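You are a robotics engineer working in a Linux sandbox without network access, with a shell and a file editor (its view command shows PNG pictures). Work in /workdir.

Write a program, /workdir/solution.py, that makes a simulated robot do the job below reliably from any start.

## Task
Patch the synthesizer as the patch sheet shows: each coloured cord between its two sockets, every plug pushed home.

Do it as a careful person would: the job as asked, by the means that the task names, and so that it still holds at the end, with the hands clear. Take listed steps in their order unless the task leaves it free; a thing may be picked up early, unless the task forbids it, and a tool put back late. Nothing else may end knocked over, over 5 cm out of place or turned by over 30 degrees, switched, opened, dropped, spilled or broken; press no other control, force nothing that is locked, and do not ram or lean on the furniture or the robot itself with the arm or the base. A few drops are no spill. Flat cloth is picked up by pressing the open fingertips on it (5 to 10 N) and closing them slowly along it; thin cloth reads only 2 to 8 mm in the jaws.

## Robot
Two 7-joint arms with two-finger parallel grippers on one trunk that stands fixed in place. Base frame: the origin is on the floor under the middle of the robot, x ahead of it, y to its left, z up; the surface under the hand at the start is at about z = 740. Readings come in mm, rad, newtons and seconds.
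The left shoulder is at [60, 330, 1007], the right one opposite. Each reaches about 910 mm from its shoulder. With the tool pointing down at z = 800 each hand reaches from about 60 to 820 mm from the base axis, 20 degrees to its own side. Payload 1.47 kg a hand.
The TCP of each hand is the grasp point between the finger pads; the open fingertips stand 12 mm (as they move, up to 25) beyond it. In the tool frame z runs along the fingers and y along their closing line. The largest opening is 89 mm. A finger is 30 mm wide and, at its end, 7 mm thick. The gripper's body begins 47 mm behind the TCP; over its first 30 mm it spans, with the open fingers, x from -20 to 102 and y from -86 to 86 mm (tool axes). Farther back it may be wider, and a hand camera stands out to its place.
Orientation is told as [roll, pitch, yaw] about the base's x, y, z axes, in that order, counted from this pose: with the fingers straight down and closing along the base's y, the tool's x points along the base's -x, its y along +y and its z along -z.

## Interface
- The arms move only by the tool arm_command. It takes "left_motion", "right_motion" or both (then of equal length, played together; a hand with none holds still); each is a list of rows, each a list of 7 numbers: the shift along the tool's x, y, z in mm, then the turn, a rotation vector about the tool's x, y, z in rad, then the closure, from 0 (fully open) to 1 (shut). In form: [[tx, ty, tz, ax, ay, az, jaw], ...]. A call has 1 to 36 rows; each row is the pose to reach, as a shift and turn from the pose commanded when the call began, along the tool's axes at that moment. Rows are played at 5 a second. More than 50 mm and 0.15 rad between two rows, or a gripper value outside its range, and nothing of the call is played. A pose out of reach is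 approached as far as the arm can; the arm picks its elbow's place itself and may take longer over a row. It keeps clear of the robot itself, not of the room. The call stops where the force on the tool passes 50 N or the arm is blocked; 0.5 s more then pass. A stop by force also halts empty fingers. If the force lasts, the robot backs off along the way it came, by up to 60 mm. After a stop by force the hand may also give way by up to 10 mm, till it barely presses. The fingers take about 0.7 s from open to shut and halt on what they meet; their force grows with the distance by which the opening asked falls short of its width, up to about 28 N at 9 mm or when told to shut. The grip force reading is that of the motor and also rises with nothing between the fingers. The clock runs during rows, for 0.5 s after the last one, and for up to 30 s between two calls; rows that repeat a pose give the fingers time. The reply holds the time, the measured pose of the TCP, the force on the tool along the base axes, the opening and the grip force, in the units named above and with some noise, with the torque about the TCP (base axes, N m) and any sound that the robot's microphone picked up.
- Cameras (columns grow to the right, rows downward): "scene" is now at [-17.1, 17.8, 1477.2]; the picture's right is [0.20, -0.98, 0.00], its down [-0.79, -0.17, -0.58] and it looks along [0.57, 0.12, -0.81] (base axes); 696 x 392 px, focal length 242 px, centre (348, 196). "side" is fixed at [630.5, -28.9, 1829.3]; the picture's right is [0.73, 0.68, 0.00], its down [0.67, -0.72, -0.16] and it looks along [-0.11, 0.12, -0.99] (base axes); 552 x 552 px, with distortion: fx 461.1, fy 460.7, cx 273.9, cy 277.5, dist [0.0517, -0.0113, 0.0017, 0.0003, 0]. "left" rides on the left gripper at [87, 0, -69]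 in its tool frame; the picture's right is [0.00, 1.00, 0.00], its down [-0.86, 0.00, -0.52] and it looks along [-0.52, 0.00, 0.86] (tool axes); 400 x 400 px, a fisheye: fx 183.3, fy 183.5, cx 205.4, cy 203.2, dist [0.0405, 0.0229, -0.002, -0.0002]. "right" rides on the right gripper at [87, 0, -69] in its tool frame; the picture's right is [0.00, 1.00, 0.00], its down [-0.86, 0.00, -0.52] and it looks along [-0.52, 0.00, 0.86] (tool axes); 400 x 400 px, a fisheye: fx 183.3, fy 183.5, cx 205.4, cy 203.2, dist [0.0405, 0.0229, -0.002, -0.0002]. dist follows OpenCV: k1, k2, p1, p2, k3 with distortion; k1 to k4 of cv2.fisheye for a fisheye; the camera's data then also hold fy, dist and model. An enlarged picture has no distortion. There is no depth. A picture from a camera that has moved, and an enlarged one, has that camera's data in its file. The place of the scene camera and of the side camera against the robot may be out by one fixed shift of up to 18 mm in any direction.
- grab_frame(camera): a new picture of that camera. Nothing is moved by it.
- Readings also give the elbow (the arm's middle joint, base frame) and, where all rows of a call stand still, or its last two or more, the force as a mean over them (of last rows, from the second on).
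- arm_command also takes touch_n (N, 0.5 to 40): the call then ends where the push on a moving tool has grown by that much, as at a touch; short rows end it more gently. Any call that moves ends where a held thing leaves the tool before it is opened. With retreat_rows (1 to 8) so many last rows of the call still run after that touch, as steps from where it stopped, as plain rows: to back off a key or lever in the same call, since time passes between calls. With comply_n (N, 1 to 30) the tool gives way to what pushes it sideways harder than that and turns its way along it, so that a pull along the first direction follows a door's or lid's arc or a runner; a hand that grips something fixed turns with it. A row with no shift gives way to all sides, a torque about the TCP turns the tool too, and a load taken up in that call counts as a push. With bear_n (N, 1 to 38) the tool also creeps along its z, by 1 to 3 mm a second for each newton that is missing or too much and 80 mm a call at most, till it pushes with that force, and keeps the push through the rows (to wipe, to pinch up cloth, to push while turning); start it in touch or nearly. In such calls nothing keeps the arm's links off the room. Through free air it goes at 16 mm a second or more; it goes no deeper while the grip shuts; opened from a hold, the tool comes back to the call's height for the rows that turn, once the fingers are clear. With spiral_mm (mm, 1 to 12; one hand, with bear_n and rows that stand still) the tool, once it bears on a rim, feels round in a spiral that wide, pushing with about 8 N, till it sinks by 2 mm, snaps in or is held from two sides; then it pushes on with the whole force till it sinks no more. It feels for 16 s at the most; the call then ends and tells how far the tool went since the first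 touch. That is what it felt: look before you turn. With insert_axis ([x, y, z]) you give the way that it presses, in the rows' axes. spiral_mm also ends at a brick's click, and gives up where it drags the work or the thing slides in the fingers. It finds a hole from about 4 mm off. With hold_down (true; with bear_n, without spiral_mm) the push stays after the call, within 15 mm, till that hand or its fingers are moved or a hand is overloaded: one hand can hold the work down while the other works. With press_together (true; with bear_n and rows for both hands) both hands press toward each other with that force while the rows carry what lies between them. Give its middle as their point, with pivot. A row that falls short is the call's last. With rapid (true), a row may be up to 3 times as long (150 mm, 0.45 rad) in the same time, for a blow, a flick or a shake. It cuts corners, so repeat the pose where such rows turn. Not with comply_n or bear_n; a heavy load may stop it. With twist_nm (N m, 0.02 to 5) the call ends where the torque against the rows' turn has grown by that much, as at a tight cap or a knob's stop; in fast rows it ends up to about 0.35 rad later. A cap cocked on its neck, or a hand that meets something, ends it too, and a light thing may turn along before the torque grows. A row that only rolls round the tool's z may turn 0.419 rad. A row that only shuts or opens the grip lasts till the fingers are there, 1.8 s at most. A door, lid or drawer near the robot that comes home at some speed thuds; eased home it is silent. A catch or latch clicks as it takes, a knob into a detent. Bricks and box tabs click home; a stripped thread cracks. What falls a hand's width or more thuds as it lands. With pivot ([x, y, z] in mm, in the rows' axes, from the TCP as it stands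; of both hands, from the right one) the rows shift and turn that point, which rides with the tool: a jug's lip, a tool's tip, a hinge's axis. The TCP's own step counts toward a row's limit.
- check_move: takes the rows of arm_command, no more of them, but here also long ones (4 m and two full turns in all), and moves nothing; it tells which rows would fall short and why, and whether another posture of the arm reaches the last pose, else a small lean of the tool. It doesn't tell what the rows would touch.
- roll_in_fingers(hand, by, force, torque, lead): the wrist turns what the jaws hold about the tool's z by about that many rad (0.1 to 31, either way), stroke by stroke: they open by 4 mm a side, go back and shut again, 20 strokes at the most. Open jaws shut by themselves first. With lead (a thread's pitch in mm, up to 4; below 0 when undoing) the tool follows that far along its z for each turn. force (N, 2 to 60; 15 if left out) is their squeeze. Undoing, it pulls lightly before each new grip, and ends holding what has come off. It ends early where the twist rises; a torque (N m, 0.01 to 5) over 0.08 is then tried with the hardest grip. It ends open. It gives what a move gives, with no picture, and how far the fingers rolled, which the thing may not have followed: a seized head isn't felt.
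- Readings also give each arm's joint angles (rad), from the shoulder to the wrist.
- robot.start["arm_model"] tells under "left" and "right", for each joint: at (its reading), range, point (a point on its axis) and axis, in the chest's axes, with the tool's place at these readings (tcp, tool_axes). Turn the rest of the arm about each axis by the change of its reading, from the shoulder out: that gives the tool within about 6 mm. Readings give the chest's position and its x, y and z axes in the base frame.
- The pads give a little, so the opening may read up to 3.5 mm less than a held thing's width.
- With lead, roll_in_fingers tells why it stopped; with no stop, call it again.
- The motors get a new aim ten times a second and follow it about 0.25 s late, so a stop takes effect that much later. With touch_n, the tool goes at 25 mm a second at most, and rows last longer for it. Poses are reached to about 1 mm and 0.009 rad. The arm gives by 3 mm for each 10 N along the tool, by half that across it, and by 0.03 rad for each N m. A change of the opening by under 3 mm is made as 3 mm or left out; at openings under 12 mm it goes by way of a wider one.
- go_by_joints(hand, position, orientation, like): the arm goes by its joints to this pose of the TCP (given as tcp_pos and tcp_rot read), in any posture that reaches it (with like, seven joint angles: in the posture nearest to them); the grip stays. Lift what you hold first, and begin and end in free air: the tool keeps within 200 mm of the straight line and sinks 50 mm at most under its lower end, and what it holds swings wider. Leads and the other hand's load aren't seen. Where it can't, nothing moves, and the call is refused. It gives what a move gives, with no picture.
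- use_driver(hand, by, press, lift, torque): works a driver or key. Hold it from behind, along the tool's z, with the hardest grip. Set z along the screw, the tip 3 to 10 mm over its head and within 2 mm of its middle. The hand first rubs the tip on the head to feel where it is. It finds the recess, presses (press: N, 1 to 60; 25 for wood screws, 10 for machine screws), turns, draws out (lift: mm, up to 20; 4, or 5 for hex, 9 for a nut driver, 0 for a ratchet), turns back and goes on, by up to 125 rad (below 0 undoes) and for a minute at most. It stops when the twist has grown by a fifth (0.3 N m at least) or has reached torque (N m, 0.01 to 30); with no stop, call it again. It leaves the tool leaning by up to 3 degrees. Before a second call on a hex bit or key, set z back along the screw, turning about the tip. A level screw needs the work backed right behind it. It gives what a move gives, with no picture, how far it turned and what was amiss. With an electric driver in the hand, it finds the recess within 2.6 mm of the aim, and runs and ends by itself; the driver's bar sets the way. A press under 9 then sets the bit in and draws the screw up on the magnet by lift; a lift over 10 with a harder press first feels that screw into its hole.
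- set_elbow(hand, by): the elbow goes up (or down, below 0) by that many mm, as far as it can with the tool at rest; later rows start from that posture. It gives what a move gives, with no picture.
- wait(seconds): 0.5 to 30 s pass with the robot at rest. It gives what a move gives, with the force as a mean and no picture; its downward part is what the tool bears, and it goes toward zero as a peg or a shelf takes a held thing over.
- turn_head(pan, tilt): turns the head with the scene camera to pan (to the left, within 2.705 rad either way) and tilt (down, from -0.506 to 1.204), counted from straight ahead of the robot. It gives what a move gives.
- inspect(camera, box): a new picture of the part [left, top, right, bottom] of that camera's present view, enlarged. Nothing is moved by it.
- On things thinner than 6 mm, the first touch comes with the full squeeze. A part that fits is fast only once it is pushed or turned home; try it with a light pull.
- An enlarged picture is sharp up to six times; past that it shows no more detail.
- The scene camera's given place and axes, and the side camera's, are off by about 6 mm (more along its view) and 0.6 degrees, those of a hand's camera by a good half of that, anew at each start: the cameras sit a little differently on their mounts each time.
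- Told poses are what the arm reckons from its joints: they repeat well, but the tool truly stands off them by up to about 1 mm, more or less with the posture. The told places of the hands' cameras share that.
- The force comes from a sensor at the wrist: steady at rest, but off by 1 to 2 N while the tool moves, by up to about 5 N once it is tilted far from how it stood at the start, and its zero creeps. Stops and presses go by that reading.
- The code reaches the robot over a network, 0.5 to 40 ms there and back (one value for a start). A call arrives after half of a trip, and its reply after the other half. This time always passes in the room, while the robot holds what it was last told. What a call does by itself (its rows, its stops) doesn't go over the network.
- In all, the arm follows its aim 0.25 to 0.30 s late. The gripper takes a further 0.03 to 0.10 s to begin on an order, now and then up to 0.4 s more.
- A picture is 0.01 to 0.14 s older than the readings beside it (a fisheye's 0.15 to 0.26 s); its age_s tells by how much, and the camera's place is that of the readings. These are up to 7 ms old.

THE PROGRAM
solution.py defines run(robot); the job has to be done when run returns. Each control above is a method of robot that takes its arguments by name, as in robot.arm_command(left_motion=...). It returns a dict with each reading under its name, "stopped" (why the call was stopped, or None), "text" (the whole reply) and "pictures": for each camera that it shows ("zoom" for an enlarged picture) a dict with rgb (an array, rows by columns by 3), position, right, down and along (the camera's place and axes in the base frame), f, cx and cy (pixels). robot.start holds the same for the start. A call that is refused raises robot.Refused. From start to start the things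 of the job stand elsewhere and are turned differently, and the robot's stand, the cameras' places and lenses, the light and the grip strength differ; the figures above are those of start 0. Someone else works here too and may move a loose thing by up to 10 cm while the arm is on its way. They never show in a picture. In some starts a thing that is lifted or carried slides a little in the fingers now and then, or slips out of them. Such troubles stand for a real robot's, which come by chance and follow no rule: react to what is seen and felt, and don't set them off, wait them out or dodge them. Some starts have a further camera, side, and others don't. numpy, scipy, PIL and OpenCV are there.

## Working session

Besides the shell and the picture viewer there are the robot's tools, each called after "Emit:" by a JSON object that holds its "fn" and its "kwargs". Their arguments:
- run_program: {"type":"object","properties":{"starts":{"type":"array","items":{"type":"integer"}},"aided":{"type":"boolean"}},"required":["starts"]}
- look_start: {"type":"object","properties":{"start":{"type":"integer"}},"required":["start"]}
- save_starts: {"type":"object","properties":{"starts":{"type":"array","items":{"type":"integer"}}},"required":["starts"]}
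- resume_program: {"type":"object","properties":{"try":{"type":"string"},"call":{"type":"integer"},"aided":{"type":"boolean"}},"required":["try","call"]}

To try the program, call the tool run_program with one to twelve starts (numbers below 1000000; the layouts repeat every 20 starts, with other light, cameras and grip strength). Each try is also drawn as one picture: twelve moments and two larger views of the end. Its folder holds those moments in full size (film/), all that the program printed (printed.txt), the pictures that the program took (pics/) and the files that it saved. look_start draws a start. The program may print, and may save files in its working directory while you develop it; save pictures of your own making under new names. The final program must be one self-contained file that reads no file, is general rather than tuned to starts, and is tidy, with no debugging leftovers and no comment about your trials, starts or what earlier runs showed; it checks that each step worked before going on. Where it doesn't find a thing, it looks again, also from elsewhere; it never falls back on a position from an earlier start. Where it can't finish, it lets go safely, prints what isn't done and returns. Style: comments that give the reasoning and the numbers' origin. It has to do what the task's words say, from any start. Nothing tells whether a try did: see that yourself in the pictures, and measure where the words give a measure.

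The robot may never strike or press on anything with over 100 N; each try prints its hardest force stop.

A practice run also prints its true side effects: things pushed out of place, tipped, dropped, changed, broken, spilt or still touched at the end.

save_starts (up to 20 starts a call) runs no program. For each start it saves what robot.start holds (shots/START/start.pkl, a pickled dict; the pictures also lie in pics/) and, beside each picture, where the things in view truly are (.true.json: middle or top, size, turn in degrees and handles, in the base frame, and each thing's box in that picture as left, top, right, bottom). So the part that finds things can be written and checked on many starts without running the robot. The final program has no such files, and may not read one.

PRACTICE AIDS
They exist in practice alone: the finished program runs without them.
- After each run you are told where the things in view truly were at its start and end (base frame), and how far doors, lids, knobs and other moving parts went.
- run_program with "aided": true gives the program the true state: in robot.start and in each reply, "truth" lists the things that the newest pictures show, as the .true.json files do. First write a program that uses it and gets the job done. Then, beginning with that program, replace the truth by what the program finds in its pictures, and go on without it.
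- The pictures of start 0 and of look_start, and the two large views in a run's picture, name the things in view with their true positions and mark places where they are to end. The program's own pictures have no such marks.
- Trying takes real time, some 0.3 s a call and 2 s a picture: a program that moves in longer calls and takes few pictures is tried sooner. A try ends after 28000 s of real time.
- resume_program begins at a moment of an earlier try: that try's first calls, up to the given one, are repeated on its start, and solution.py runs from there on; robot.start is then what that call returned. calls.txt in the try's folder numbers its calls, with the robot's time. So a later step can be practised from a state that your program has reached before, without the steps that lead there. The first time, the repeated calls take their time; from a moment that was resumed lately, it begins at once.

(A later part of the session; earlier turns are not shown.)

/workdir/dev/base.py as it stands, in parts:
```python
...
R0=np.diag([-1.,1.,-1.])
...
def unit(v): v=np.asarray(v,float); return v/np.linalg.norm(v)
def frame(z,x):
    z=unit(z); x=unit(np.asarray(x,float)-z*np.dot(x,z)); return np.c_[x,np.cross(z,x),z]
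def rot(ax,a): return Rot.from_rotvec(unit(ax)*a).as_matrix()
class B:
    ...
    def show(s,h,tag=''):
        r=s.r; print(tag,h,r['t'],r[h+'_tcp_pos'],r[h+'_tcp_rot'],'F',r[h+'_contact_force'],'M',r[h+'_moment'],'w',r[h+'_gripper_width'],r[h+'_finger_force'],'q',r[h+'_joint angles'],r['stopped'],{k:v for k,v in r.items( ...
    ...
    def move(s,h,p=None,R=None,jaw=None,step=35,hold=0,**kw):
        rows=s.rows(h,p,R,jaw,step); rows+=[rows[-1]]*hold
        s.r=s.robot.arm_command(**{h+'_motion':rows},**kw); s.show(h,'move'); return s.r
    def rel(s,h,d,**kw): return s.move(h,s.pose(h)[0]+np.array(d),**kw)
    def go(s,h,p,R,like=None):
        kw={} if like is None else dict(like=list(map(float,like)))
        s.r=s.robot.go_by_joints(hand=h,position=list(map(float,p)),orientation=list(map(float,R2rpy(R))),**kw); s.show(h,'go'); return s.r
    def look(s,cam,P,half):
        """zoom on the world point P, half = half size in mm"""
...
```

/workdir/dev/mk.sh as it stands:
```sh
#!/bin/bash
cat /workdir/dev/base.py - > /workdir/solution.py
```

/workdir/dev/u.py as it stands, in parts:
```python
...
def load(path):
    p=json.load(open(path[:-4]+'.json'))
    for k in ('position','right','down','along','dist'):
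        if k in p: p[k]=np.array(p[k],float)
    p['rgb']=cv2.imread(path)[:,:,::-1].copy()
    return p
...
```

View /workdir/dev/a.png

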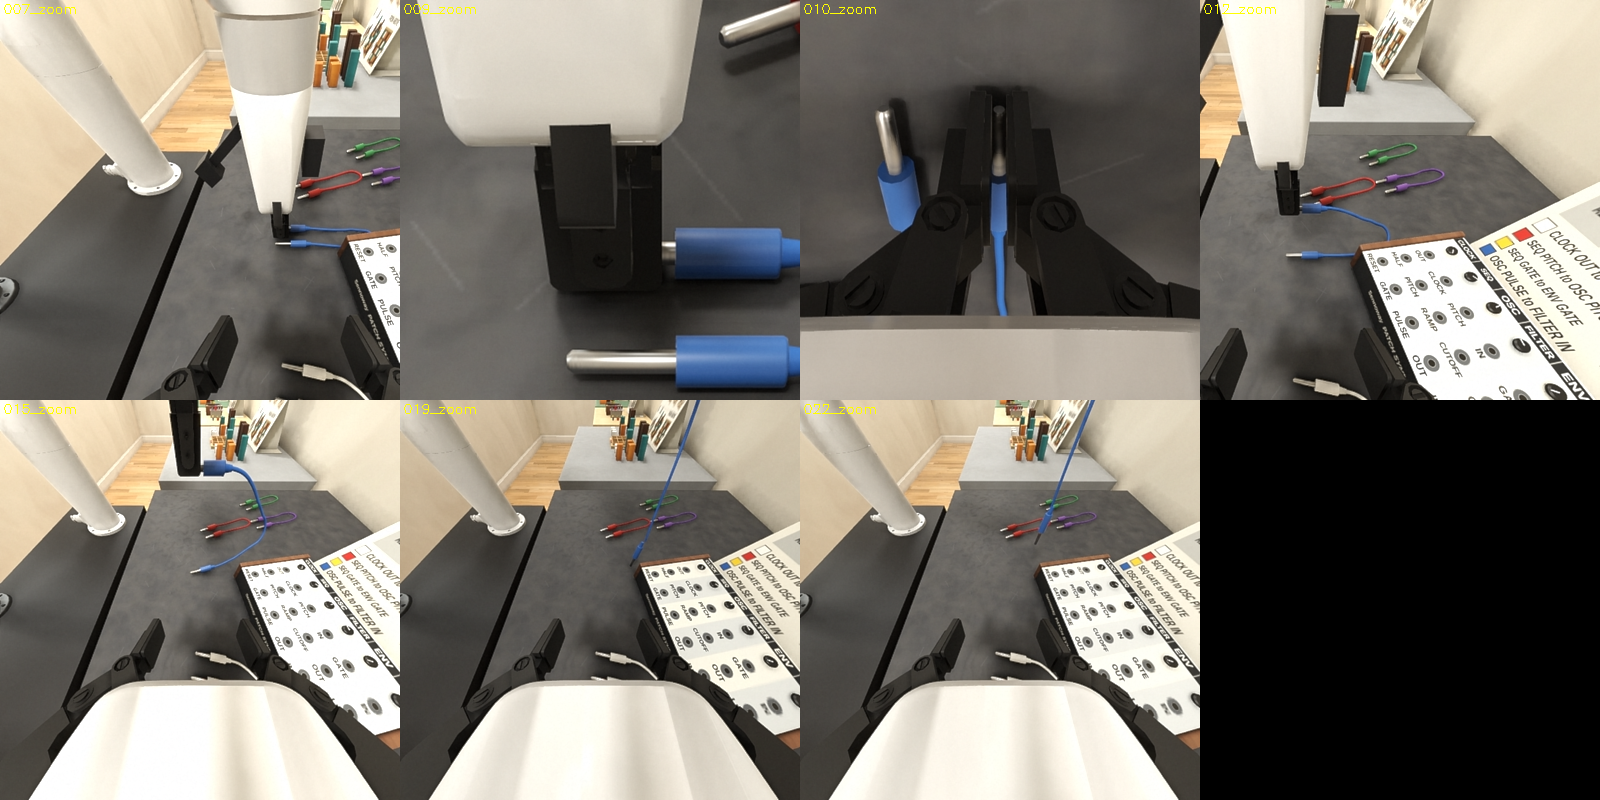

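View /workdir/dev/b.png

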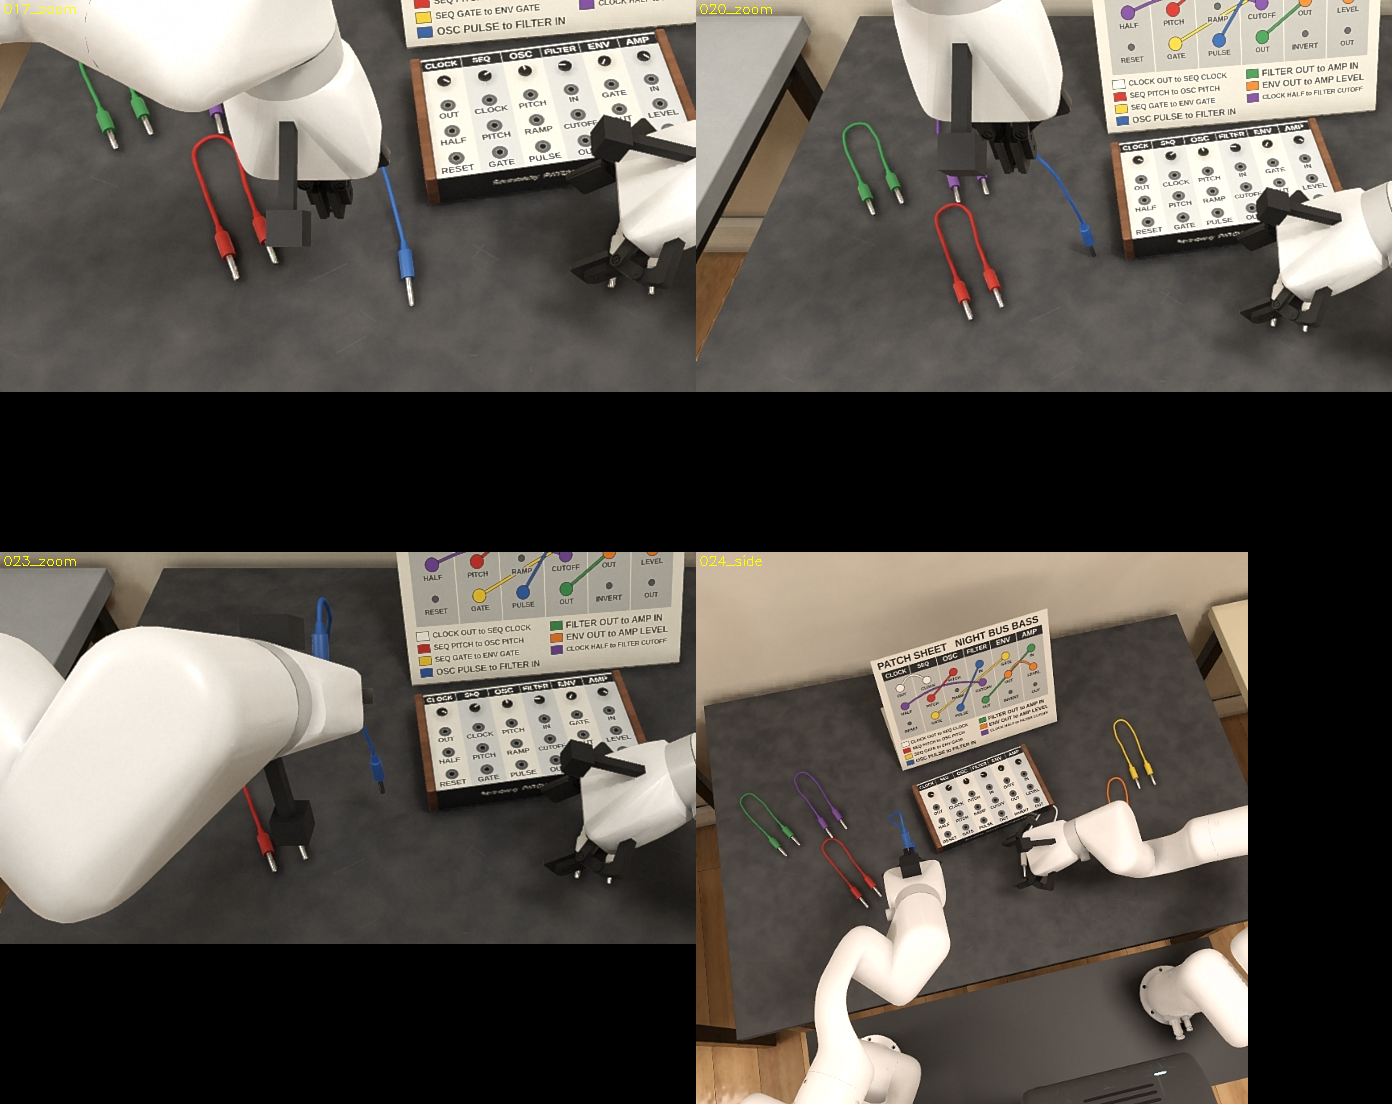

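```bash
cd /workdir; dev/mk.sh <<'E'
def run(robot):
    b=B(robot)
    b.go('right',[430,-250,1050],R0)
    b.move('left',[385,159,800],R0,jaw=0.7)
    b.move('left',[385,159,767.5],R0)
    b.move('left',jaw=1)
    b.rel('left',[0,0,150])
    # pin axis lies 25.3-5.5.. beyond TCP
    a=unit([0,1,-1]); z1=unit([0,-1,-1]); P=np.array([440,0,930.])   # P: plug's shoulder on its axis
    R1=frame(z1,a); p1=P-20.5*z1+17*a
    b.move('left',p1,R1)
    R2=frame(a,-z1); p2=P-(12+25)*a
    b.go('right',p2-70*a,R2)
    b.move('right',jaw=0.6)
    b.look('scene',P,100)
    b.move('right',p2,R2)
    b.look('scene',P,60)
    b.look('right',P,50)
    b.move('right',jaw=1)
    b.look('scene',P,60)
    b.move('left',jaw=0.7)
    b.rel('left',-50*z1)
    b.look('scene',P,60)
    b.look('right',P,50)
    b.look('left',P,50)
    b.move('left',[400,220,950],R0)
    S=np.array([543.3,-22.6,783.5])
    b.move('right',S+[0,0,65+25],frame([0,0,-1],[0,1,0]))
    b.look('scene',S+[0,0,40],100)
    b.look('right',S+[0,0,20],50)
E
```

```text
(no output)
```

Emit:
{"fn": "run_program", "kwargs": {"starts": [1], "aided": true}}

```text
start 1: the program ran to its end; ended at 23 s after 24 calls; force stops 0; side effects: pat blue lead a is still touched; pat blue lead is still touched; picture: runs/004_start1/film.png
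truly, at the start (base frame, mm): white patch cord middle [508.0, -161.0, 743.0]; white patch plug middle [424.0, -96.0, 747.0], turned -101.0 degrees; white patch plug middle [417.0, -135.0, 747.0], turned -101.0 degrees; red patch cord middle [533.0, 329.0, 743.0]; red patch plug middle [432.0, 301.0, 747.0], turned -63.0 degrees; red patch plug middle [450.0, 265.0, 747.0], turned -63.0 degrees; yellow patch cord middle [684.0, -439.0, 743.0]; yellow patch plug middle [581.0, -424.0, 747.0], turned -87.0 degrees; yellow patch plug middle [582.0, -464.0, 747.0], turned -88.0 degrees; blue patch cord middle [512.0, 139.0, 743.0]; blue patch plug middle [409.0, 159.0, 747.0], turned -90.0 degrees; blue patch plug middle [409.0, 119.0, 747.0], turned -90.0 degrees; green patch cord middle [697.0, 505.0, 743.0]; green patch plug middle [598.0, 470.0, 747.0], turned -59.0 degrees; green patch plug middle [619.0, 436.0, 747.0], turned -59.0 degrees; orange patch cord middle [530.0, -364.0, 743.0]
truly, at the end (base frame, mm): white patch cord middle [508.0, -161.0, 743.0]; white patch plug middle [424.0, -96.0, 747.0], turned -101.0 degrees; white patch plug middle [417.0, -135.0, 747.0], turned -101.0 degrees; red patch cord middle [533.0, 329.0, 743.0]; red patch plug middle [432.0, 301.0, 747.0], turned -63.0 degrees; red patch plug middle [450.0, 265.0, 747.0], turned -63.0 degrees; yellow patch cord middle [684.0, -439.0, 743.0]; yellow patch plug middle [581.0, -424.0, 747.0], turned -87.0 degrees; yellow patch plug middle [582.0, -464.0, 747.0], turned -88.0 degrees; blue patch cord middle [488.0, -60.0, 796.0]; blue patch plug middle [541.0, -9.0, 825.0], turned -174.0 degrees; blue patch plug middle [344.0, -35.0, 747.0], turned -93.0 degrees; green patch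 cord middle [697.0, 505.0, 743.0]; green patch plug middle [598.0, 470.0, 747.0], turned -59.0 degrees; green patch plug middle [619.0, 436.0, 747.0], turned -59.0 degrees; orange patch cord middle [530.0, -364.0, 743.0]
1] M [0.0, -0.06, 0.0] w 26.8 0.1 q [0.698, -0.01, -0.213, 2.611, -0.005, 0.548, -2.651] None {}
move left 3.7 [386.0, 159.2, 767.2] [0.0, -0.005, 0.0] F [0.3, -0.8, 0.7] M [0.08, 0.02, 0.02] w 26.8 0.0 q [0.691, 0.093, -0.201, 2.627, 0.04, 0.419, -2.686] None {}
move left 4.9 [385.2, 159.7, 767.9] [-0.002, -0.005, 0.002] F [-0.3, -0.1, -0.1] M [0.02, -0.04, 0.01] w 6.4 27.0 q [0.691, 0.089, -0.201, 2.628, 0.042, 0.419, -2.688] None {}
move left 6.5 [385.1, 159.2, 918.2] [-0.002, -0.005, 0.002] F [-0.2, 0.4, -0.3] M [-0.07, -0.01, 0.0] w 6.4 27.5 q [0.672, -0.293, -0.182, 2.485, -0.065, 0.939, -2.604] None {}
move left 9.7 [428.9, 47.3, 929.5] [-0.11, -0.661, -1.241] F [-0.9, -0.4, -0.6] M [0.03, -0.1, 0.09] w 6.4 26.8 q [2.175, -2.019, -1.213, 2.423, -1.588, 1.466, -3.054] None {'left hand out of reach, approached as far as the arm can': 'row 12 (row 12: joint 2, 7 at its end (1 is at the shoulder); short by 4.0 mm and 0.052 rad)'}
go right 11.7 [440.2, -75.6, 1005.8] [-0.004, 0.784, -1.576] F [0.9, -0.4, -1.0] M [0.17, 0.07, 0.09] w 88.8 0.0 q [1.491, -0.534, -1.061, 2.398, 0.38, 0.705, -1.408] None {}
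move right 12.8 [439.9, -75.4, 1005.7] [-0.002, 0.784, -1.576] F [0.9, -0.3, -0.9] M [0.15, 0.07, 0.1] w 35.2 0.1 q [1.491, -0.534, -1.061, 2.4, 0.38, 0.705, -1.408] None {}
move right 14.0 [439.6, -26.5, 956.5] [-0.002, 0.784, -1.566] F [1.0, -0.7, -0.6] M [0.13, 0.05, 0.08] w 35.2 0.2 q [1.819, -0.429, -1.288, 2.405, 0.553, 0.538, -1.536] None {}
move right 15.1 [442.2, -28.2, 956.2] [-0.002, 0.786, -1.569] F [5.0, -1.4, -0.9] M [0.13, 0.12, 0.13] w 8.0 28.3 q [1.822, -0.428, -1.299, 2.4, 0.553, 0.539, -1.538] None {}
move left 17.0 [426.1, 48.0, 930.2] [-0.097, -0.666, -1.265] F [-0.2, -0.1, -0.2] M [0.0, -0.04, 0.02] w 26.8 0.1 q [2.168, -2.019, -1.215, 2.431, -1.585, 1.461, -3.072] None {}
move left 17.9 [428.2, 72.8, 957.6] [-0.114, -0.663, -1.234] F [-0.3, 0.1, -0.4] M [-0.03, -0.05, 0.04] w 26.8 0.0 q [2.155, -2.019, -1.112, 2.421, -1.503, 1.532, -3.065] None {'left hand out of reach, approached as far as the arm can': 'row 2 (row 2: joint 2, 7 at its end (1 is at the shoulder); short by 13.0 mm and 0.017 rad)'}
move left 20.9 [399.4, 220.2, 950.1] [0.0, 0.002, 0.011] F [-0.1, -0.2, 0.3] M [0.03, -0.03, 0.02] w 26.8 0.1 q [1.92, -1.356, -1.066, 2.34, -1.056, 1.765, -1.906] None {}
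move right 22.9 [543.9, -21.7, 876.4] [0.0, 0.0, -1.576] F [-1.5, -0.6, 3.5] M [0.03, 0.17, 0.03] w 7.2 28.6 q [3.019, -0.595, -2.3, 1.71, -0.497, 1.065, -0.682] None {}
```

```bash
cd /workdir; cat > dev/z.py <<'E'
#!/usr/bin/env python3
"""z.py run [first last]: montage of a run's zoom pictures, cropped square"""
import sys, cv2, numpy as np, os, glob
run=glob.glob('/workdir/runs/'+sys.argv[1]+'*')[0]
lo,hi=(int(sys.argv[2]),int(sys.argv[3])) if len(sys.argv)>3 else (1,9999)
S=int(sys.argv[4]) if len(sys.argv)>4 else 392
ims=[]
for f in sorted(glob.glob(run+'/pics/*.png')):
    n=int(os.path.basename(f).split('_')[0])
    if not lo<=n<=hi or f.endswith('scene.png'): continue
    im=cv2.imread(f);h,w=im.shape[:2]; im=cv2.resize(im[:,(w-h)//2:(w+h)//2],(S,S),interpolation=cv2.INTER_AREA)
    cv2.putText(im,os.path.basename(f)[:-4],(3,13),0,0.45,(0,255,255),1); ims.append(im)
cols=min(len(ims),1600//S); rows=(len(ims)+cols-1)//cols
o=np.zeros((rows*S,cols*S,3),np.uint8)
for k,i in enumerate(ims): o[k//cols*S:k//cols*S+S,k%cols*S:k%cols*S+S]=i
cv2.imwrite('/workdir/dev/a.png',o)
E
chmod +x dev/z.py; dev/z.py 004
```

```text
(no output)
```

View /workdir/dev/a.png

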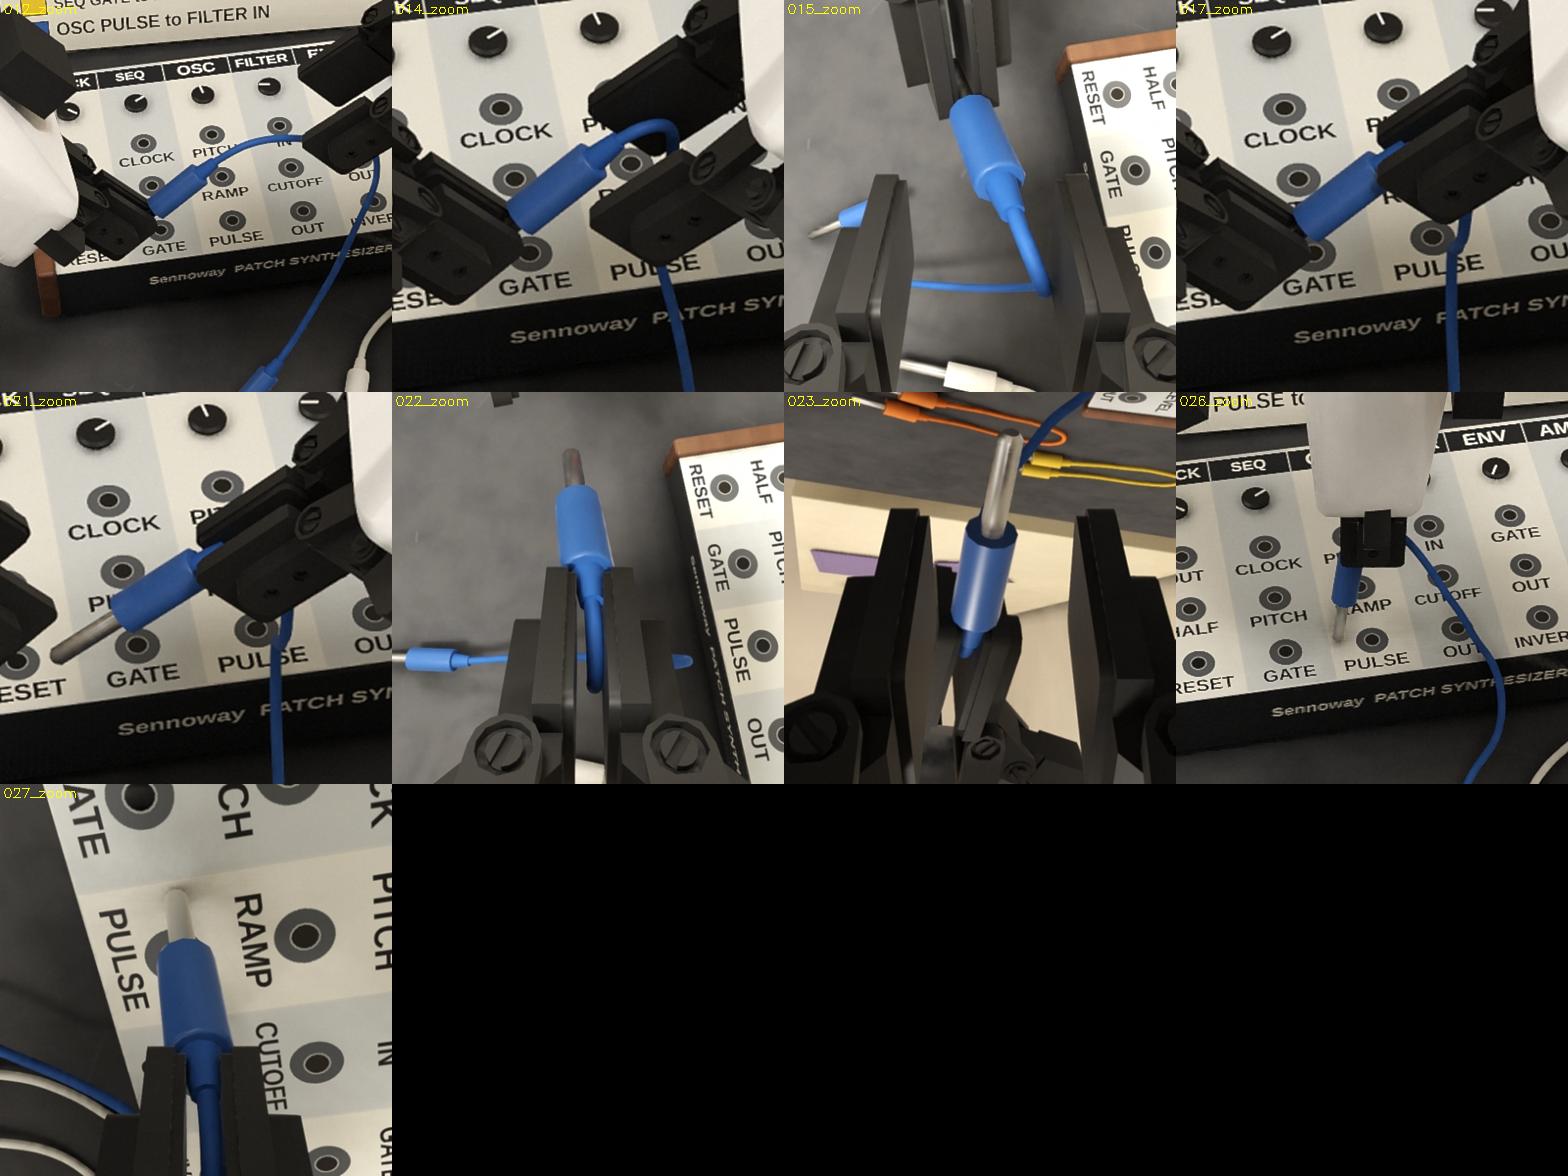

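```bash
cd /workdir; cat >> dev/base.py <<'E'
class Arm:
    def __init__(s,m,chest):
        s.at=np.array(m['at']); s.lo,s.hi=np.array(m['range']).T
        s.pt=np.array(m['point'])+chest; s.ax=np.array([unit(a) for a in m['axis']])
        s.p0=np.array(m['tcp'])+chest; s.R0=Rot.from_matrix(np.array(m['tool_axes']).T).as_matrix()
    def fk(s,q):
        Rs=Rot.from_rotvec(s.ax*(np.asarray(q)-s.at)[:,None]).as_matrix()
        R=np.eye(3);t=np.zeros(3);pts=[];axs=[]
        for i in range(7):
            pts.append(R@s.pt[i]+t);axs.append(R@s.ax[i])
            t=t+R@(s.pt[i]-Rs[i]@s.pt[i]);R=R@Rs[i]
        return R@s.p0+t,R@s.R0,np.array(pts),np.array(axs)
    def ik(s,p,R,q0,pref=None,W=np.array([.3,.3,1,0,1,0,0])):
        q=np.array(q0,float); pref=q.copy() if pref is None else pref
        for it in range(80):
            pc,Rc,pts,axs=s.fk(q)
            e=np.r_[(p-pc)/300,Rot.from_matrix(R@Rc.T).as_rotvec()]
            J=np.r_[np.cross(axs,pc-pts).T/300,axs.T]
            g=W*(pref-q)+8*(np.maximum(0,s.lo+.5-q)-np.maximum(0,q-s.hi+.5))
            Ji=J.T@np.linalg.inv(J@J.T+1e-4*np.eye(6))
            dq=Ji@e+(0.25*(g-np.linalg.pinv(J)@J@g) if it<60 else 0)
            q=np.clip(q+dq*min(1,.4/max(1e-9,abs(dq).max())),s.lo,s.hi)
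            if abs(dq).max()<1e-3: break
        return q if np.linalg.norm(e)<5e-3 else None
E
cat > dev/t2.py <<'E'
from base import *
import pickle
d=pickle.load(open('../shots/1/start.pkl','rb'))
A={h:Arm(d['arm_model'][h],np.array(d['chest position'])) for h in('left','right')}
for h in A:
    p,R,pts,axs=A[h].fk(np.zeros(7)); print(h,p,R.ravel());print(np.c_[pts,axs])
print(A['left'].fk([0.691, 0.093, -0.201, 2.627, 0.04, 0.419, -2.686])[0])
print(A['right'].fk([3.019, -0.595, -2.3, 1.71, -0.497, 1.065, -0.682])[0])
def sols(h,p,R):
    out=[]
    az=np.arctan2(p[1]-A[h].pt[0][1],p[0]-60)*A[h].ax[0][2]
    for j7 in(-2,0,2):
      for j5,j6 in ((0,1),(1.5,.6),(-1.5,.6),(0,-.6)):
        q=A[h].ik(np.array(p,float),R,[az,0,0,2,j5,j6,j7],np.array([az,0,0,2,0,1,0]))
        if q is not None and not any(abs(q-o).max()<.2 for o in out): out.append(q)
    return out
for tilt in (30,45):
  for h1,h2,sg in(('left','right',1),('right','left',-1)):
    t=np.radians(tilt)
    a=np.array([0,sg*np.cos(t),-np.sin(t)]); z1=np.array([0,-sg*np.sin(t),-np.cos(t)]); P=np.array([440,0,930.])
    print(tilt,h1,'picker');[print(q,A[h1].fk(q)[2][3]) for q in sols(h1,P-20*z1+17*a,frame(z1,a))]
    print(tilt,h2,'taker');[print(q,A[h2].fk(q)[2][3]) for q in sols(h2,P-37*a,frame(a,-z1))]
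E
cd dev; time python3 t2.py
```

```text
left [ -41.09  329.78 1889.16] [-1.  0. -0. -0. -1. -0. -0. -0.  1.]
[[  60.    329.9  1007.      0.      0.     -1.  ]
 [  60.    329.9  1007.      0.      1.      0.  ]
 [  60.03  329.9  1300.03   -0.      0.     -1.  ]
 [ 112.5   329.87 1299.95   -0.      1.      0.  ]
 [  34.97  329.85 1642.41   -0.      0.     -1.  ]
 [  34.97  329.85 1642.41   -0.      1.      0.  ]
 [ -41.08  329.84 1739.36    0.      0.     -1.  ]]
right [ -41.06 -330.24 1889.12] [-1.  0. -0. -0. -1. -0. -0. -0.  1.]
[[  60.   -330.1  1007.      0.      0.      1.  ]
 [  60.   -330.1  1007.     -0.      1.      0.  ]
 [  60.02 -330.14 1299.97    0.     -0.      1.  ]
 [ 112.51 -330.13 1299.95   -0.      1.      0.  ]
 [  35.01 -330.17 1642.36   -0.     -0.      1.  ]
 [  35.01 -330.17 1642.36   -0.      1.      0.  ]
 [ -41.04 -330.2  1739.32   -0.     -0.      1.  ]]
[385.66 159.51 767.23]
[544.38 -22.62 876.85]
30 left picker
[ 1.12  0.55 -0.99  1.79 -2.05 -1.18 -1.87] [ 176.76  188.7  1241.54]
[ 0.6  -0.06 -0.07  2.3   0.69  0.74  1.62] [  91.5   312.63 1302.44]
[ 2.98 -0.48 -2.38  1.68 -2.96 -0.84 -1.18] [ 232.36  321.15 1249.47]
[-0.44  1.27  1.82  1.8   2.   -1.22 -0.15] [ 331.04  402.04 1106.52]
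30 right taker
[ 0.43 -0.04 -0.11  2.4   1.38  0.98 -2.22] [  99.94 -317.87 1301.67]
[ 1.92 -0.9  -1.47  2.52  0.28  0.32 -1.52] [ 187.06 -523.7  1193.96]
[ 0.45  0.45 -0.36  2.09 -1.71 -1.21  0.7 ] [ 222.14 -272.09 1249.74]
[ 2.51 -0.65 -2.21  2.01 -2.28 -0.73  1.04] [ 247.04 -415.79 1222.06]
30 right picker
[ 1.12  0.55 -0.99  1.79 -2.05 -1.18 -1.87] [ 176.86 -188.8  1241.43]
[ 0.6  -0.06 -0.07  2.3   0.69  0.74  1.62] [  91.67 -312.76 1302.42]
[ 2.98 -0.48 -2.38  1.68 -2.96 -0.84 -1.18] [ 232.5  -321.19 1249.37]
[-0.44  1.27  1.82  1.8   2.   -1.22 -0.15] [ 331.09 -401.98 1106.58]
30 left taker
[ 0.43 -0.04 -0.11  2.4   1.38  0.99 -2.22] [  99.88  317.66 1301.68]
[ 1.92 -0.9  -1.47  2.52  0.28  0.32 -1.52] [ 186.87  523.56 1194.02]
[ 0.45  0.45 -0.36  2.09 -1.71 -1.21  0.7 ] [ 222.13  271.96 1249.76]
[ 2.51 -0.65 -2.21  2.01 -2.28 -0.73  1.04] [ 246.97  415.69 1222.08]
45 left picker
[ 0.77  0.44 -0.64  1.98 -1.88 -1.11 -2.18] [ 199.55  238.46 1253.46]
[ 0.53 -0.05 -0.09  2.36  1.11  0.78  1.2 ] [  95.7   313.92 1302.04]
[-0.58  1.57  1.96  1.98  1.84 -1.15 -0.14] [ 331.43  450.16 1027.87]
[ 1.97 -0.59 -1.44  2.45  0.28  0.41  1.77] [ 168.53  455.15 1254.2 ]
45 right taker
[ 0.57 -0.09 -0.12  2.35  1.05  0.81 -1.86] [  84.69 -321.94 1303.48]
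[ 0.77  0.4  -0.63  1.94 -1.94 -1.12  1.05] [ 191.99 -245.67 1260.03]
[ 1.84 -0.47 -1.31  2.41  0.49  0.51 -1.49] [ 141.21 -432.13 1274.53]
45 right picker
[ 0.77  0.44 -0.64  1.98 -1.88 -1.11 -2.18] [ 199.61 -238.5  1253.36]
[ 0.54 -0.05 -0.09  2.36  1.11  0.78  1.2 ] [  95.86 -314.07 1302.01]
[-0.58  1.57  1.96  1.98  1.84 -1.15 -0.14] [ 331.53 -450.12 1027.9 ]
[ 1.97 -0.59 -1.44  2.45  0.28  0.41  1.77] [ 168.8  -455.34 1254.1 ]
45 left taker
[ 0.57 -0.09 -0.12  2.35  1.05  0.81 -1.86] [  84.61  321.75 1303.49]
[ 0.77  0.4  -0.63  1.94 -1.94 -1.12  1.05] [ 191.98  245.53 1260.06]
[ 1.84 -0.47 -1.31  2.41  0.49  0.51 -1.49] [ 140.94  431.74 1274.68]
real	0m2.294s
user	0m2.180s
sys	0m0.108s
```

```bash
cd /workdir; cat >> dev/base.py <<'E'
class C(B):
    def __init__(s,robot):
        import pickle
        super().__init__(robot)
        d=robot.start if 'arm_model' in robot.start else MODEL
        s.A={h:Arm(d['arm_model'][h],np.array([0,0,1007.])) for h in s.jaw}
    def solve(s,h,p,R):
        A=s.A[h]; qc=np.array(s.r[h+'_joint angles']); p=np.array(p,float)
        az=np.arctan2(p[1]-A.pt[0][1],p[0]-60)*A.ax[0][2]; best=None
        for j7 in(-2,0,2):
            for j5,j6 in ((0,1),(1.5,.8),(-1.5,.8),(-1.8,-1),(1.8,-1)):
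                q=A.ik(p,R,[az,0,0,2,j5,j6,j7],np.array([az,0,0,2,j5,1,0]))
                if q is None: continue
                m=np.minimum(q-A.lo,A.hi-q)
                c=abs(q-qc)@[1,1,1,1,.5,.5,.5]+20*np.maximum(0,.3-m).sum()+2*abs(q[2])+5*max(0,.4-abs(q[5]))
                if best is None or c<best[0]: best=c,q
        return best[1]
    def goto(s,h,p,R): return s.go(h,p,R,s.solve(h,p,R))
    def truth(s,name):
        r=s.robot.grab_frame(camera='scene'); s.scene=r['pictures']['scene']
        T=r['truth']; T=T['things'] if isinstance(T,dict) else T
        return [t for t in T if t['name']==name]
    def plug_in(s,h1,c,a,S,yawv):
        h2='left' if h1=='right' else 'right'; sg=1 if h1=='left' else -1
        g=c+a*24; R=frame([0,0,-1],a)
        s.goto(h1,[g[0],g[1],840],R)
        s.move(h1,[g[0],g[1],767.5],R,jaw=0.7)
        s.move(h1,jaw=1); s.rel(h1,[0,0,100])
        a=unit([0,sg,-1]); z1=unit([0,-sg,-1]); P=np.array([440,0,920.])
        s.goto(h1,P-20.5*z1+17*a,frame(z1,a))
        R2=frame(a,-z1); p2=P-(12+25)*a
        s.goto(h2,p2-60*a,R2); s.move(h2,p2-50*a,R2,jaw=0.55); s.move(h2,p2,R2,step=25)
        s.move(h2,jaw=1); s.look(h2,P,50)
        s.move(h1,jaw=0.7); s.rel(h1,-50*z1)
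        s.look(h2,P,50)
        s.goto(h1,[400,sg*300,980],R0 @ rot([0,0,1],0))
        Rv=frame([0,0,-1],yawv)
        s.goto(h2,S+[0,0,65+50],Rv)
        s.move(h2,S+[0,0,65+6],Rv)
        s.look(h2,S+[0,0,15],35)
        s.r=s.robot.arm_command(**{h2+'_motion':[[0,0,0,0,0,0,1]]*2},bear_n=25,spiral_mm=5); s.show(h2,'spiral'); print(s.r['text'].split('\n')[-3:])
        s.look('scene',S+[0,0,40],100)
        s.move(h2,jaw=0.7); s.rel(h2,[0,0,130])
        s.goto(h2,[400,-sg*300,980],R0)
        s.look('scene',S+[-50,0,0],200)
def socket(r,c):
    o=np.array([526.9,69.1,783.5]); ex=unit([74.2,12.3,0]); ey=np.array([ex[1],-ex[0],0])
    return o+ex*37.5*(2-r)+ey*46.2*c
E
python3 - <<'E' >> dev/base.py
import pickle
d=pickle.load(open('/workdir/shots/1/start.pkl','rb'))
print('MODEL=',{'arm_model':d['arm_model']})
E
dev/mk.sh <<'E'
def run(robot):
    b=C(robot)
    b.goto('right',[400,-300,980],R0)
    for name,s1,s2 in (('blue',(2,2),(0,3)),('red',(1,1),(0,2))):
        t=b.truth(name+' patch plug')[0]; y=np.radians(t['yaw']-90)
        b.plug_in('left',np.array(t['centre']),np.array([np.cos(y),np.sin(y),0]),socket(*s1),[0,1,0])
        t=min(b.truth(name+' patch plug'),key=lambda t:t['centre'][2]); print(t); y=np.radians(t['yaw']-90)
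        a=np.array([np.cos(y),np.sin(y),0]); c=np.array(t['centre'])
        if a@(c-socket(*s1))<0: a=-a
        b.plug_in('left',c,a,socket(*s2),[0,1,0])
E
```

```text
(no output)
```

Emit:
{"fn": "run_program", "kwargs": {"starts": [1], "aided": true}}

```text
start 1: the program crashed; ended at 50 s after 31 calls; force stops 0; side effects: pat blue lead b is still touched; picture: runs/005_start1/film.png
truly, at the start (base frame, mm): white patch cord middle [508.0, -161.0, 743.0]; white patch plug middle [424.0, -96.0, 747.0], turned -101.0 degrees; white patch plug middle [417.0, -135.0, 747.0], turned -101.0 degrees; red patch cord middle [533.0, 329.0, 743.0]; red patch plug middle [432.0, 301.0, 747.0], turned -63.0 degrees; red patch plug middle [450.0, 265.0, 747.0], turned -63.0 degrees; yellow patch cord middle [684.0, -439.0, 743.0]; yellow patch plug middle [581.0, -424.0, 747.0], turned -87.0 degrees; yellow patch plug middle [582.0, -464.0, 747.0], turned -88.0 degrees; blue patch cord middle [512.0, 139.0, 743.0]; blue patch plug middle [409.0, 159.0, 747.0], turned -90.0 degrees; blue patch plug middle [409.0, 119.0, 747.0], turned -90.0 degrees; green patch cord middle [697.0, 505.0, 743.0]; green patch plug middle [598.0, 470.0, 747.0], turned -59.0 degrees; green patch plug middle [619.0, 436.0, 747.0], turned -59.0 degrees; orange patch cord middle [530.0, -364.0, 743.0]
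truly, at the end (base frame, mm): white patch cord middle [508.0, -161.0, 743.0]; white patch plug middle [424.0, -96.0, 747.0], turned -101.0 degrees; white patch plug middle [417.0, -135.0, 747.0], turned -101.0 degrees; red patch cord middle [533.0, 329.0, 743.0]; red patch plug middle [432.0, 301.0, 747.0], turned -63.0 degrees; red patch plug middle [450.0, 265.0, 747.0], turned -63.0 degrees; yellow patch cord middle [684.0, -439.0, 743.0]; yellow patch plug middle [581.0, -424.0, 747.0], turned -87.0 degrees; yellow patch plug middle [582.0, -464.0, 747.0], turned -88.0 degrees; blue patch cord middle [539.0, -82.0, 863.0]; blue patch plug middle [536.0, -24.0, 816.0], turned -144.0 degrees; blue patch plug middle [434.0, -37.0, 849.0], turned -101.0 degrees; green patch cord middle [697.0, 505.0, 743.0]; green patch plug middle [598.0, 470.0, 747.0], turned -59.0 degrees; green patch plug middle [619.0, 436.0, 747.0], turned -59.0 degrees; orange patch cord middle [530.0, -364.0, 743.0]
46.0] [0.001, 0.003, -1.565] F [0.0, 0.1, 0.1] M [0.0, -0.01, 0.0] w 26.4 0.1 q [0.946, 0.499, -0.424, 1.78, 0.255, 0.913, -1.166] None {}
move right 41.2 [536.4, -18.7, 975.8] [0.003, 0.003, -1.565] F [0.0, 0.1, -0.2] M [-0.01, 0.0, 0.0] w 26.4 0.1 q [0.939, 0.353, -0.435, 1.595, 0.157, 1.223, -1.1] None {}
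go right 44.0 [399.5, -300.0, 979.7] [0.002, -0.002, -0.003] F [0.0, 0.2, 0.0] M [-0.02, 0.0, 0.01] w 26.4 0.1 q [0.747, -0.543, -0.567, 2.426, -0.3, 1.199, -2.779] None {}
{'name': 'blue patch plug', 'centre': [433.0, -36.0, 747.0], 'size': [14.0, 14.0, 70.0], 'yaw': -114.0, 'tilt': 82, 'foot_top_z': [734.0, 761.0]}
go left 45.9 [410.5, -26.7, 839.7] [0.002, 0.002, -0.42] F [-0.2, 0.6, -0.2] M [-0.09, -0.02, 0.0] w 26.8 0.1 q [0.803, 0.269, -0.009, 2.091, 0.003, 0.784, -2.77] None {}
move left 47.1 [411.9, -25.7, 767.6] [0.0, 0.002, -0.417] F [0.0, 0.2, -0.2] M [-0.04, 0.01, 0.01] w 26.8 0.0 q [0.784, 0.419, 0.007, 2.122, -0.002, 0.602, -2.766] None {}
move left 48.3 [411.4, -25.9, 767.7] [0.0, 0.002, -0.419] F [-0.2, 0.1, 0.2] M [-0.01, -0.01, 0.0] w 6.4 26.5 q [0.785, 0.419, 0.007, 2.122, -0.003, 0.602, -2.766] None {}
move left 49.5 [411.0, -25.3, 868.0] [-0.002, 0.0, -0.417] F [-0.1, 0.4, 0.0] M [-0.06, 0.0, -0.01] w 6.4 27.0 q [0.761, 0.216, 0.031, 2.072, -0.007, 0.852, -2.763] None {}
Traceback (most recent call last):
  File "solution.py", line 129, in run
    b.plug_in('left',c,a,socket(*s2),[0,1,0])
    ~~~~~~~~~^^^^^^^^^^^^^^^^^^^^^^^^^^^^^^^^
  File "solution.py", line 100, in plug_in
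    s.goto(h1,P-20.5*z1+17*a,frame(z1,a))
    ~~~~~~^^^^^^^^^^^^^^^^^^^^^^^^^^^^^^^
  File "solution.py", line 88, in goto
    def goto(s,h,p,R): return s.go(h,p,R,s.solve(h,p,R))
                              ~~~~^^^^^^^^^^^^^^^^^^^^^^
  File "solution.py", line 33, in go
    s.r=s.robot.go_by_joints(hand=h,position=list(map(float,p)),orientation=list(map(float,R2rpy(R))),**kw); s.show(h,'go'); return s.r
        ~~~~~~~~~~~~~~~~~~~~^^^^^^^^^^^^^^^^^^^^^^^^^^^^^^^^^^^^^^^^^^^^^^^^^^^^^^^^^^^^^^^^^^^^^^^^^^^^^^^
Refused: it found no way there; nothing moved
```

```bash
cd /workdir; cut -c1-330 runs/005_start1/printed.txt | head -24; dev/z.py 005
```

```text
go right 1.9 [399.5, -299.8, 979.8] [0.0, 0.002, 0.0] F [-0.1, -0.1, -0.3] M [0.02, -0.01, 0.0] w 88.8 0.0 q [1.042, -0.672, -0.789, 2.409, -0.478, 1.279, -2.618] None {}
go left 3.4 [385.1, 158.9, 839.9] [0.001, 0.002, 0.002] F [0.0, 0.0, -0.2] M [0.0, 0.01, 0.01] w 88.8 0.1 q [0.562, -0.124, -0.079, 2.585, -0.016, 0.682, -2.644] None {}
move left 4.7 [384.7, 158.9, 767.2] [0.002, -0.004, 0.002] F [-0.2, -0.1, 0.3] M [0.01, -0.03, 0.0] w 26.8 0.0 q [0.56, 0.089, -0.072, 2.627, 0.005, 0.422, -2.656] None {}
move left 5.7 [384.6, 158.9, 767.2] [0.002, -0.004, 0.002] F [-0.3, -0.1, 0.3] M [0.01, -0.03, 0.0] w 6.4 26.8 q [0.56, 0.089, -0.072, 2.627, 0.005, 0.422, -2.656] None {}
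move left 7.0 [384.8, 159.2, 867.7] [0.002, -0.004, 0.002] F [0.1, -0.3, 0.1] M [0.05, 0.02, 0.01] w 6.4 27.0 q [0.552, -0.192, -0.066, 2.559, -0.023, 0.773, -2.637] None {}
go left 12.6 [439.9, 26.4, 922.9] [0.005, -0.785, -1.571] F [-0.7, -0.1, -0.4] M [0.02, -0.07, 0.08] w 6.4 27.3 q [0.428, -0.03, 0.026, 2.372, 1.145, 0.771, 1.169] None {}
go right 15.1 [439.9, -68.5, 988.7] [-0.005, 0.785, -1.576] F [0.8, -0.4, -1.1] M [0.17, 0.06, 0.08] w 88.8 0.1 q [0.934, -0.236, -0.576, 2.372, 0.845, 0.855, -1.752] None {}
move right 16.4 [439.8, -61.3, 981.2] [0.007, 0.785, -1.565] F [0.8, -0.4, -0.8] M [0.15, 0.06, 0.09] w 40.4 0.1 q [0.948, -0.215, -0.569, 2.377, 0.876, 0.831, -1.777] None {}
move right 17.4 [440.1, -25.9, 946.9] [0.002, 0.785, -1.567] F [1.0, -0.4, -0.8] M [0.15, 0.08, 0.11] w 40.4 0.1 q [1.005, -0.086, -0.548, 2.358, 1.042, 0.77, -1.874] None {}
move right 18.6 [439.8, -26.9, 946.5] [0.002, 0.784, -1.565] F [0.8, -0.3, -0.9] M [0.14, 0.04, 0.11] w 13.6 27.6 q [1.004, -0.089, -0.548, 2.361, 1.04, 0.771, -1.876] None {}
move left 19.6 [440.1, 26.4, 922.6] [0.005, -0.785, -1.573] F [-0.5, 0.2, -0.5] M [-0.07, -0.06, 0.06] w 26.8 0.1 q [0.426, -0.028, 0.026, 2.37, 1.145, 0.771, 1.168] None {}
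move left 20.6 [439.8, 62.6, 957.5] [0.007, -0.785, -1.572] F [-0.2, 0.1, -0.7] M [-0.08, -0.03, 0.04] w 26.8 0.0 q [0.372, -0.14, -0.023, 2.391, 1.03, 0.88, 1.232] None {}
go left 26.2 [399.7, 299.9, 980.4] [-0.004, 0.0, 0.002] F [0.1, 0.2, 0.5] M [-0.03, 0.01, 0.01] w 26.8 0.1 q [0.754, -0.543, -0.572, 2.423, -0.3, 1.204, -2.78] None {}
go right 28.3 [542.2, -21.9, 897.9] [0.002, 0.0, -1.573] F [-0.1, 0.1, 0.2] M [0.0, -0.02, 0.0] w 13.6 28.0 q [0.984, 0.445, -0.49, 1.71, 0.236, 1.044, -1.155] None {}
move right 29.3 [542.0, -22.9, 855.0] [-0.002, 0.0, -1.571] F [-0.1, 0.1, 0.0] M [-0.01, -0.04, 0.01] w 13.6 27.5 q [0.962, 0.499, -0.459, 1.758, 0.265, 0.948, -1.176] None {}
spiral right 38.8 [536.4, -18.7, 846.3] [0.001, 0.005, -1.565] F [0.2, -0.1, 0.4] M [0.01, -0.02, 0.02] w 13.2 27.8 q [0.948, 0.496, -0.426, 1.785, 0.255, 0.911, -1.166] stopped in row 2 (right hand): it sank and bears again, or is held from two sides; the commanded pose is now the measured one {'the right tool went since the fi
['chest axes: [[1.0, 0.0, -0.0001], [0.0, 1.0, 0.0], [0.0001, 0.0, 1.0]]', 'head pan, tilt: [-0.002, 0.941]', 'stopped in row 2 (right hand): it sank and bears again, or is held from two sides; the commanded pose is now the measured one']
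move right 39.8 [537.4, -18.8, 846.0] [0.001, 0.003, -1.565] F [0.0, 0.1, 0.1] M [0.0, -0.01, 0.0] w 26.4 0.1 q [0.946, 0.499, -0.424, 1.78, 0.255, 0.913, -1.166] None {}
move right 41.2 [536.4, -18.7, 975.8] [0.003, 0.003, -1.565] F [0.0, 0.1, -0.2] M [-0.01, 0.0, 0.0] w 26.4 0.1 q [0.939, 0.353, -0.435, 1.595, 0.157, 1.223, -1.1] None {}
go right 44.0 [399.5, -300.0, 979.7] [0.002, -0.002, -0.003] F [0.0, 0.2, 0.0] M [-0.02, 0.0, 0.01] w 26.4 0.1 q [0.747, -0.543, -0.567, 2.426, -0.3, 1.199, -2.779] None {}
{'name': 'blue patch plug', 'centre': [433.0, -36.0, 747.0], 'size': [14.0, 14.0, 70.0], 'yaw': -114.0, 'tilt': 82, 'foot_top_z': [734.0, 761.0]}
go left 45.9 [410.5, -26.7, 839.7] [0.002, 0.002, -0.42] F [-0.2, 0.6, -0.2] M [-0.09, -0.02, 0.0] w 26.8 0.1 q [0.803, 0.269, -0.009, 2.091, 0.003, 0.784, -2.77] None {}
move left 47.1 [411.9, -25.7, 767.6] [0.0, 0.002, -0.417] F [0.0, 0.2, -0.2] M [-0.04, 0.01, 0.01] w 26.8 0.0 q [0.784, 0.419, 0.007, 2.122, -0.002, 0.602, -2.766] None {}
move left 48.3 [411.4, -25.9, 767.7] [0.0, 0.002, -0.419] F [-0.2, 0.1, 0.2] M [-0.01, -0.01, 0.0] w 6.4 26.5 q [0.785, 0.419, 0.007, 2.122, -0.003, 0.602, -2.766] None {}
```

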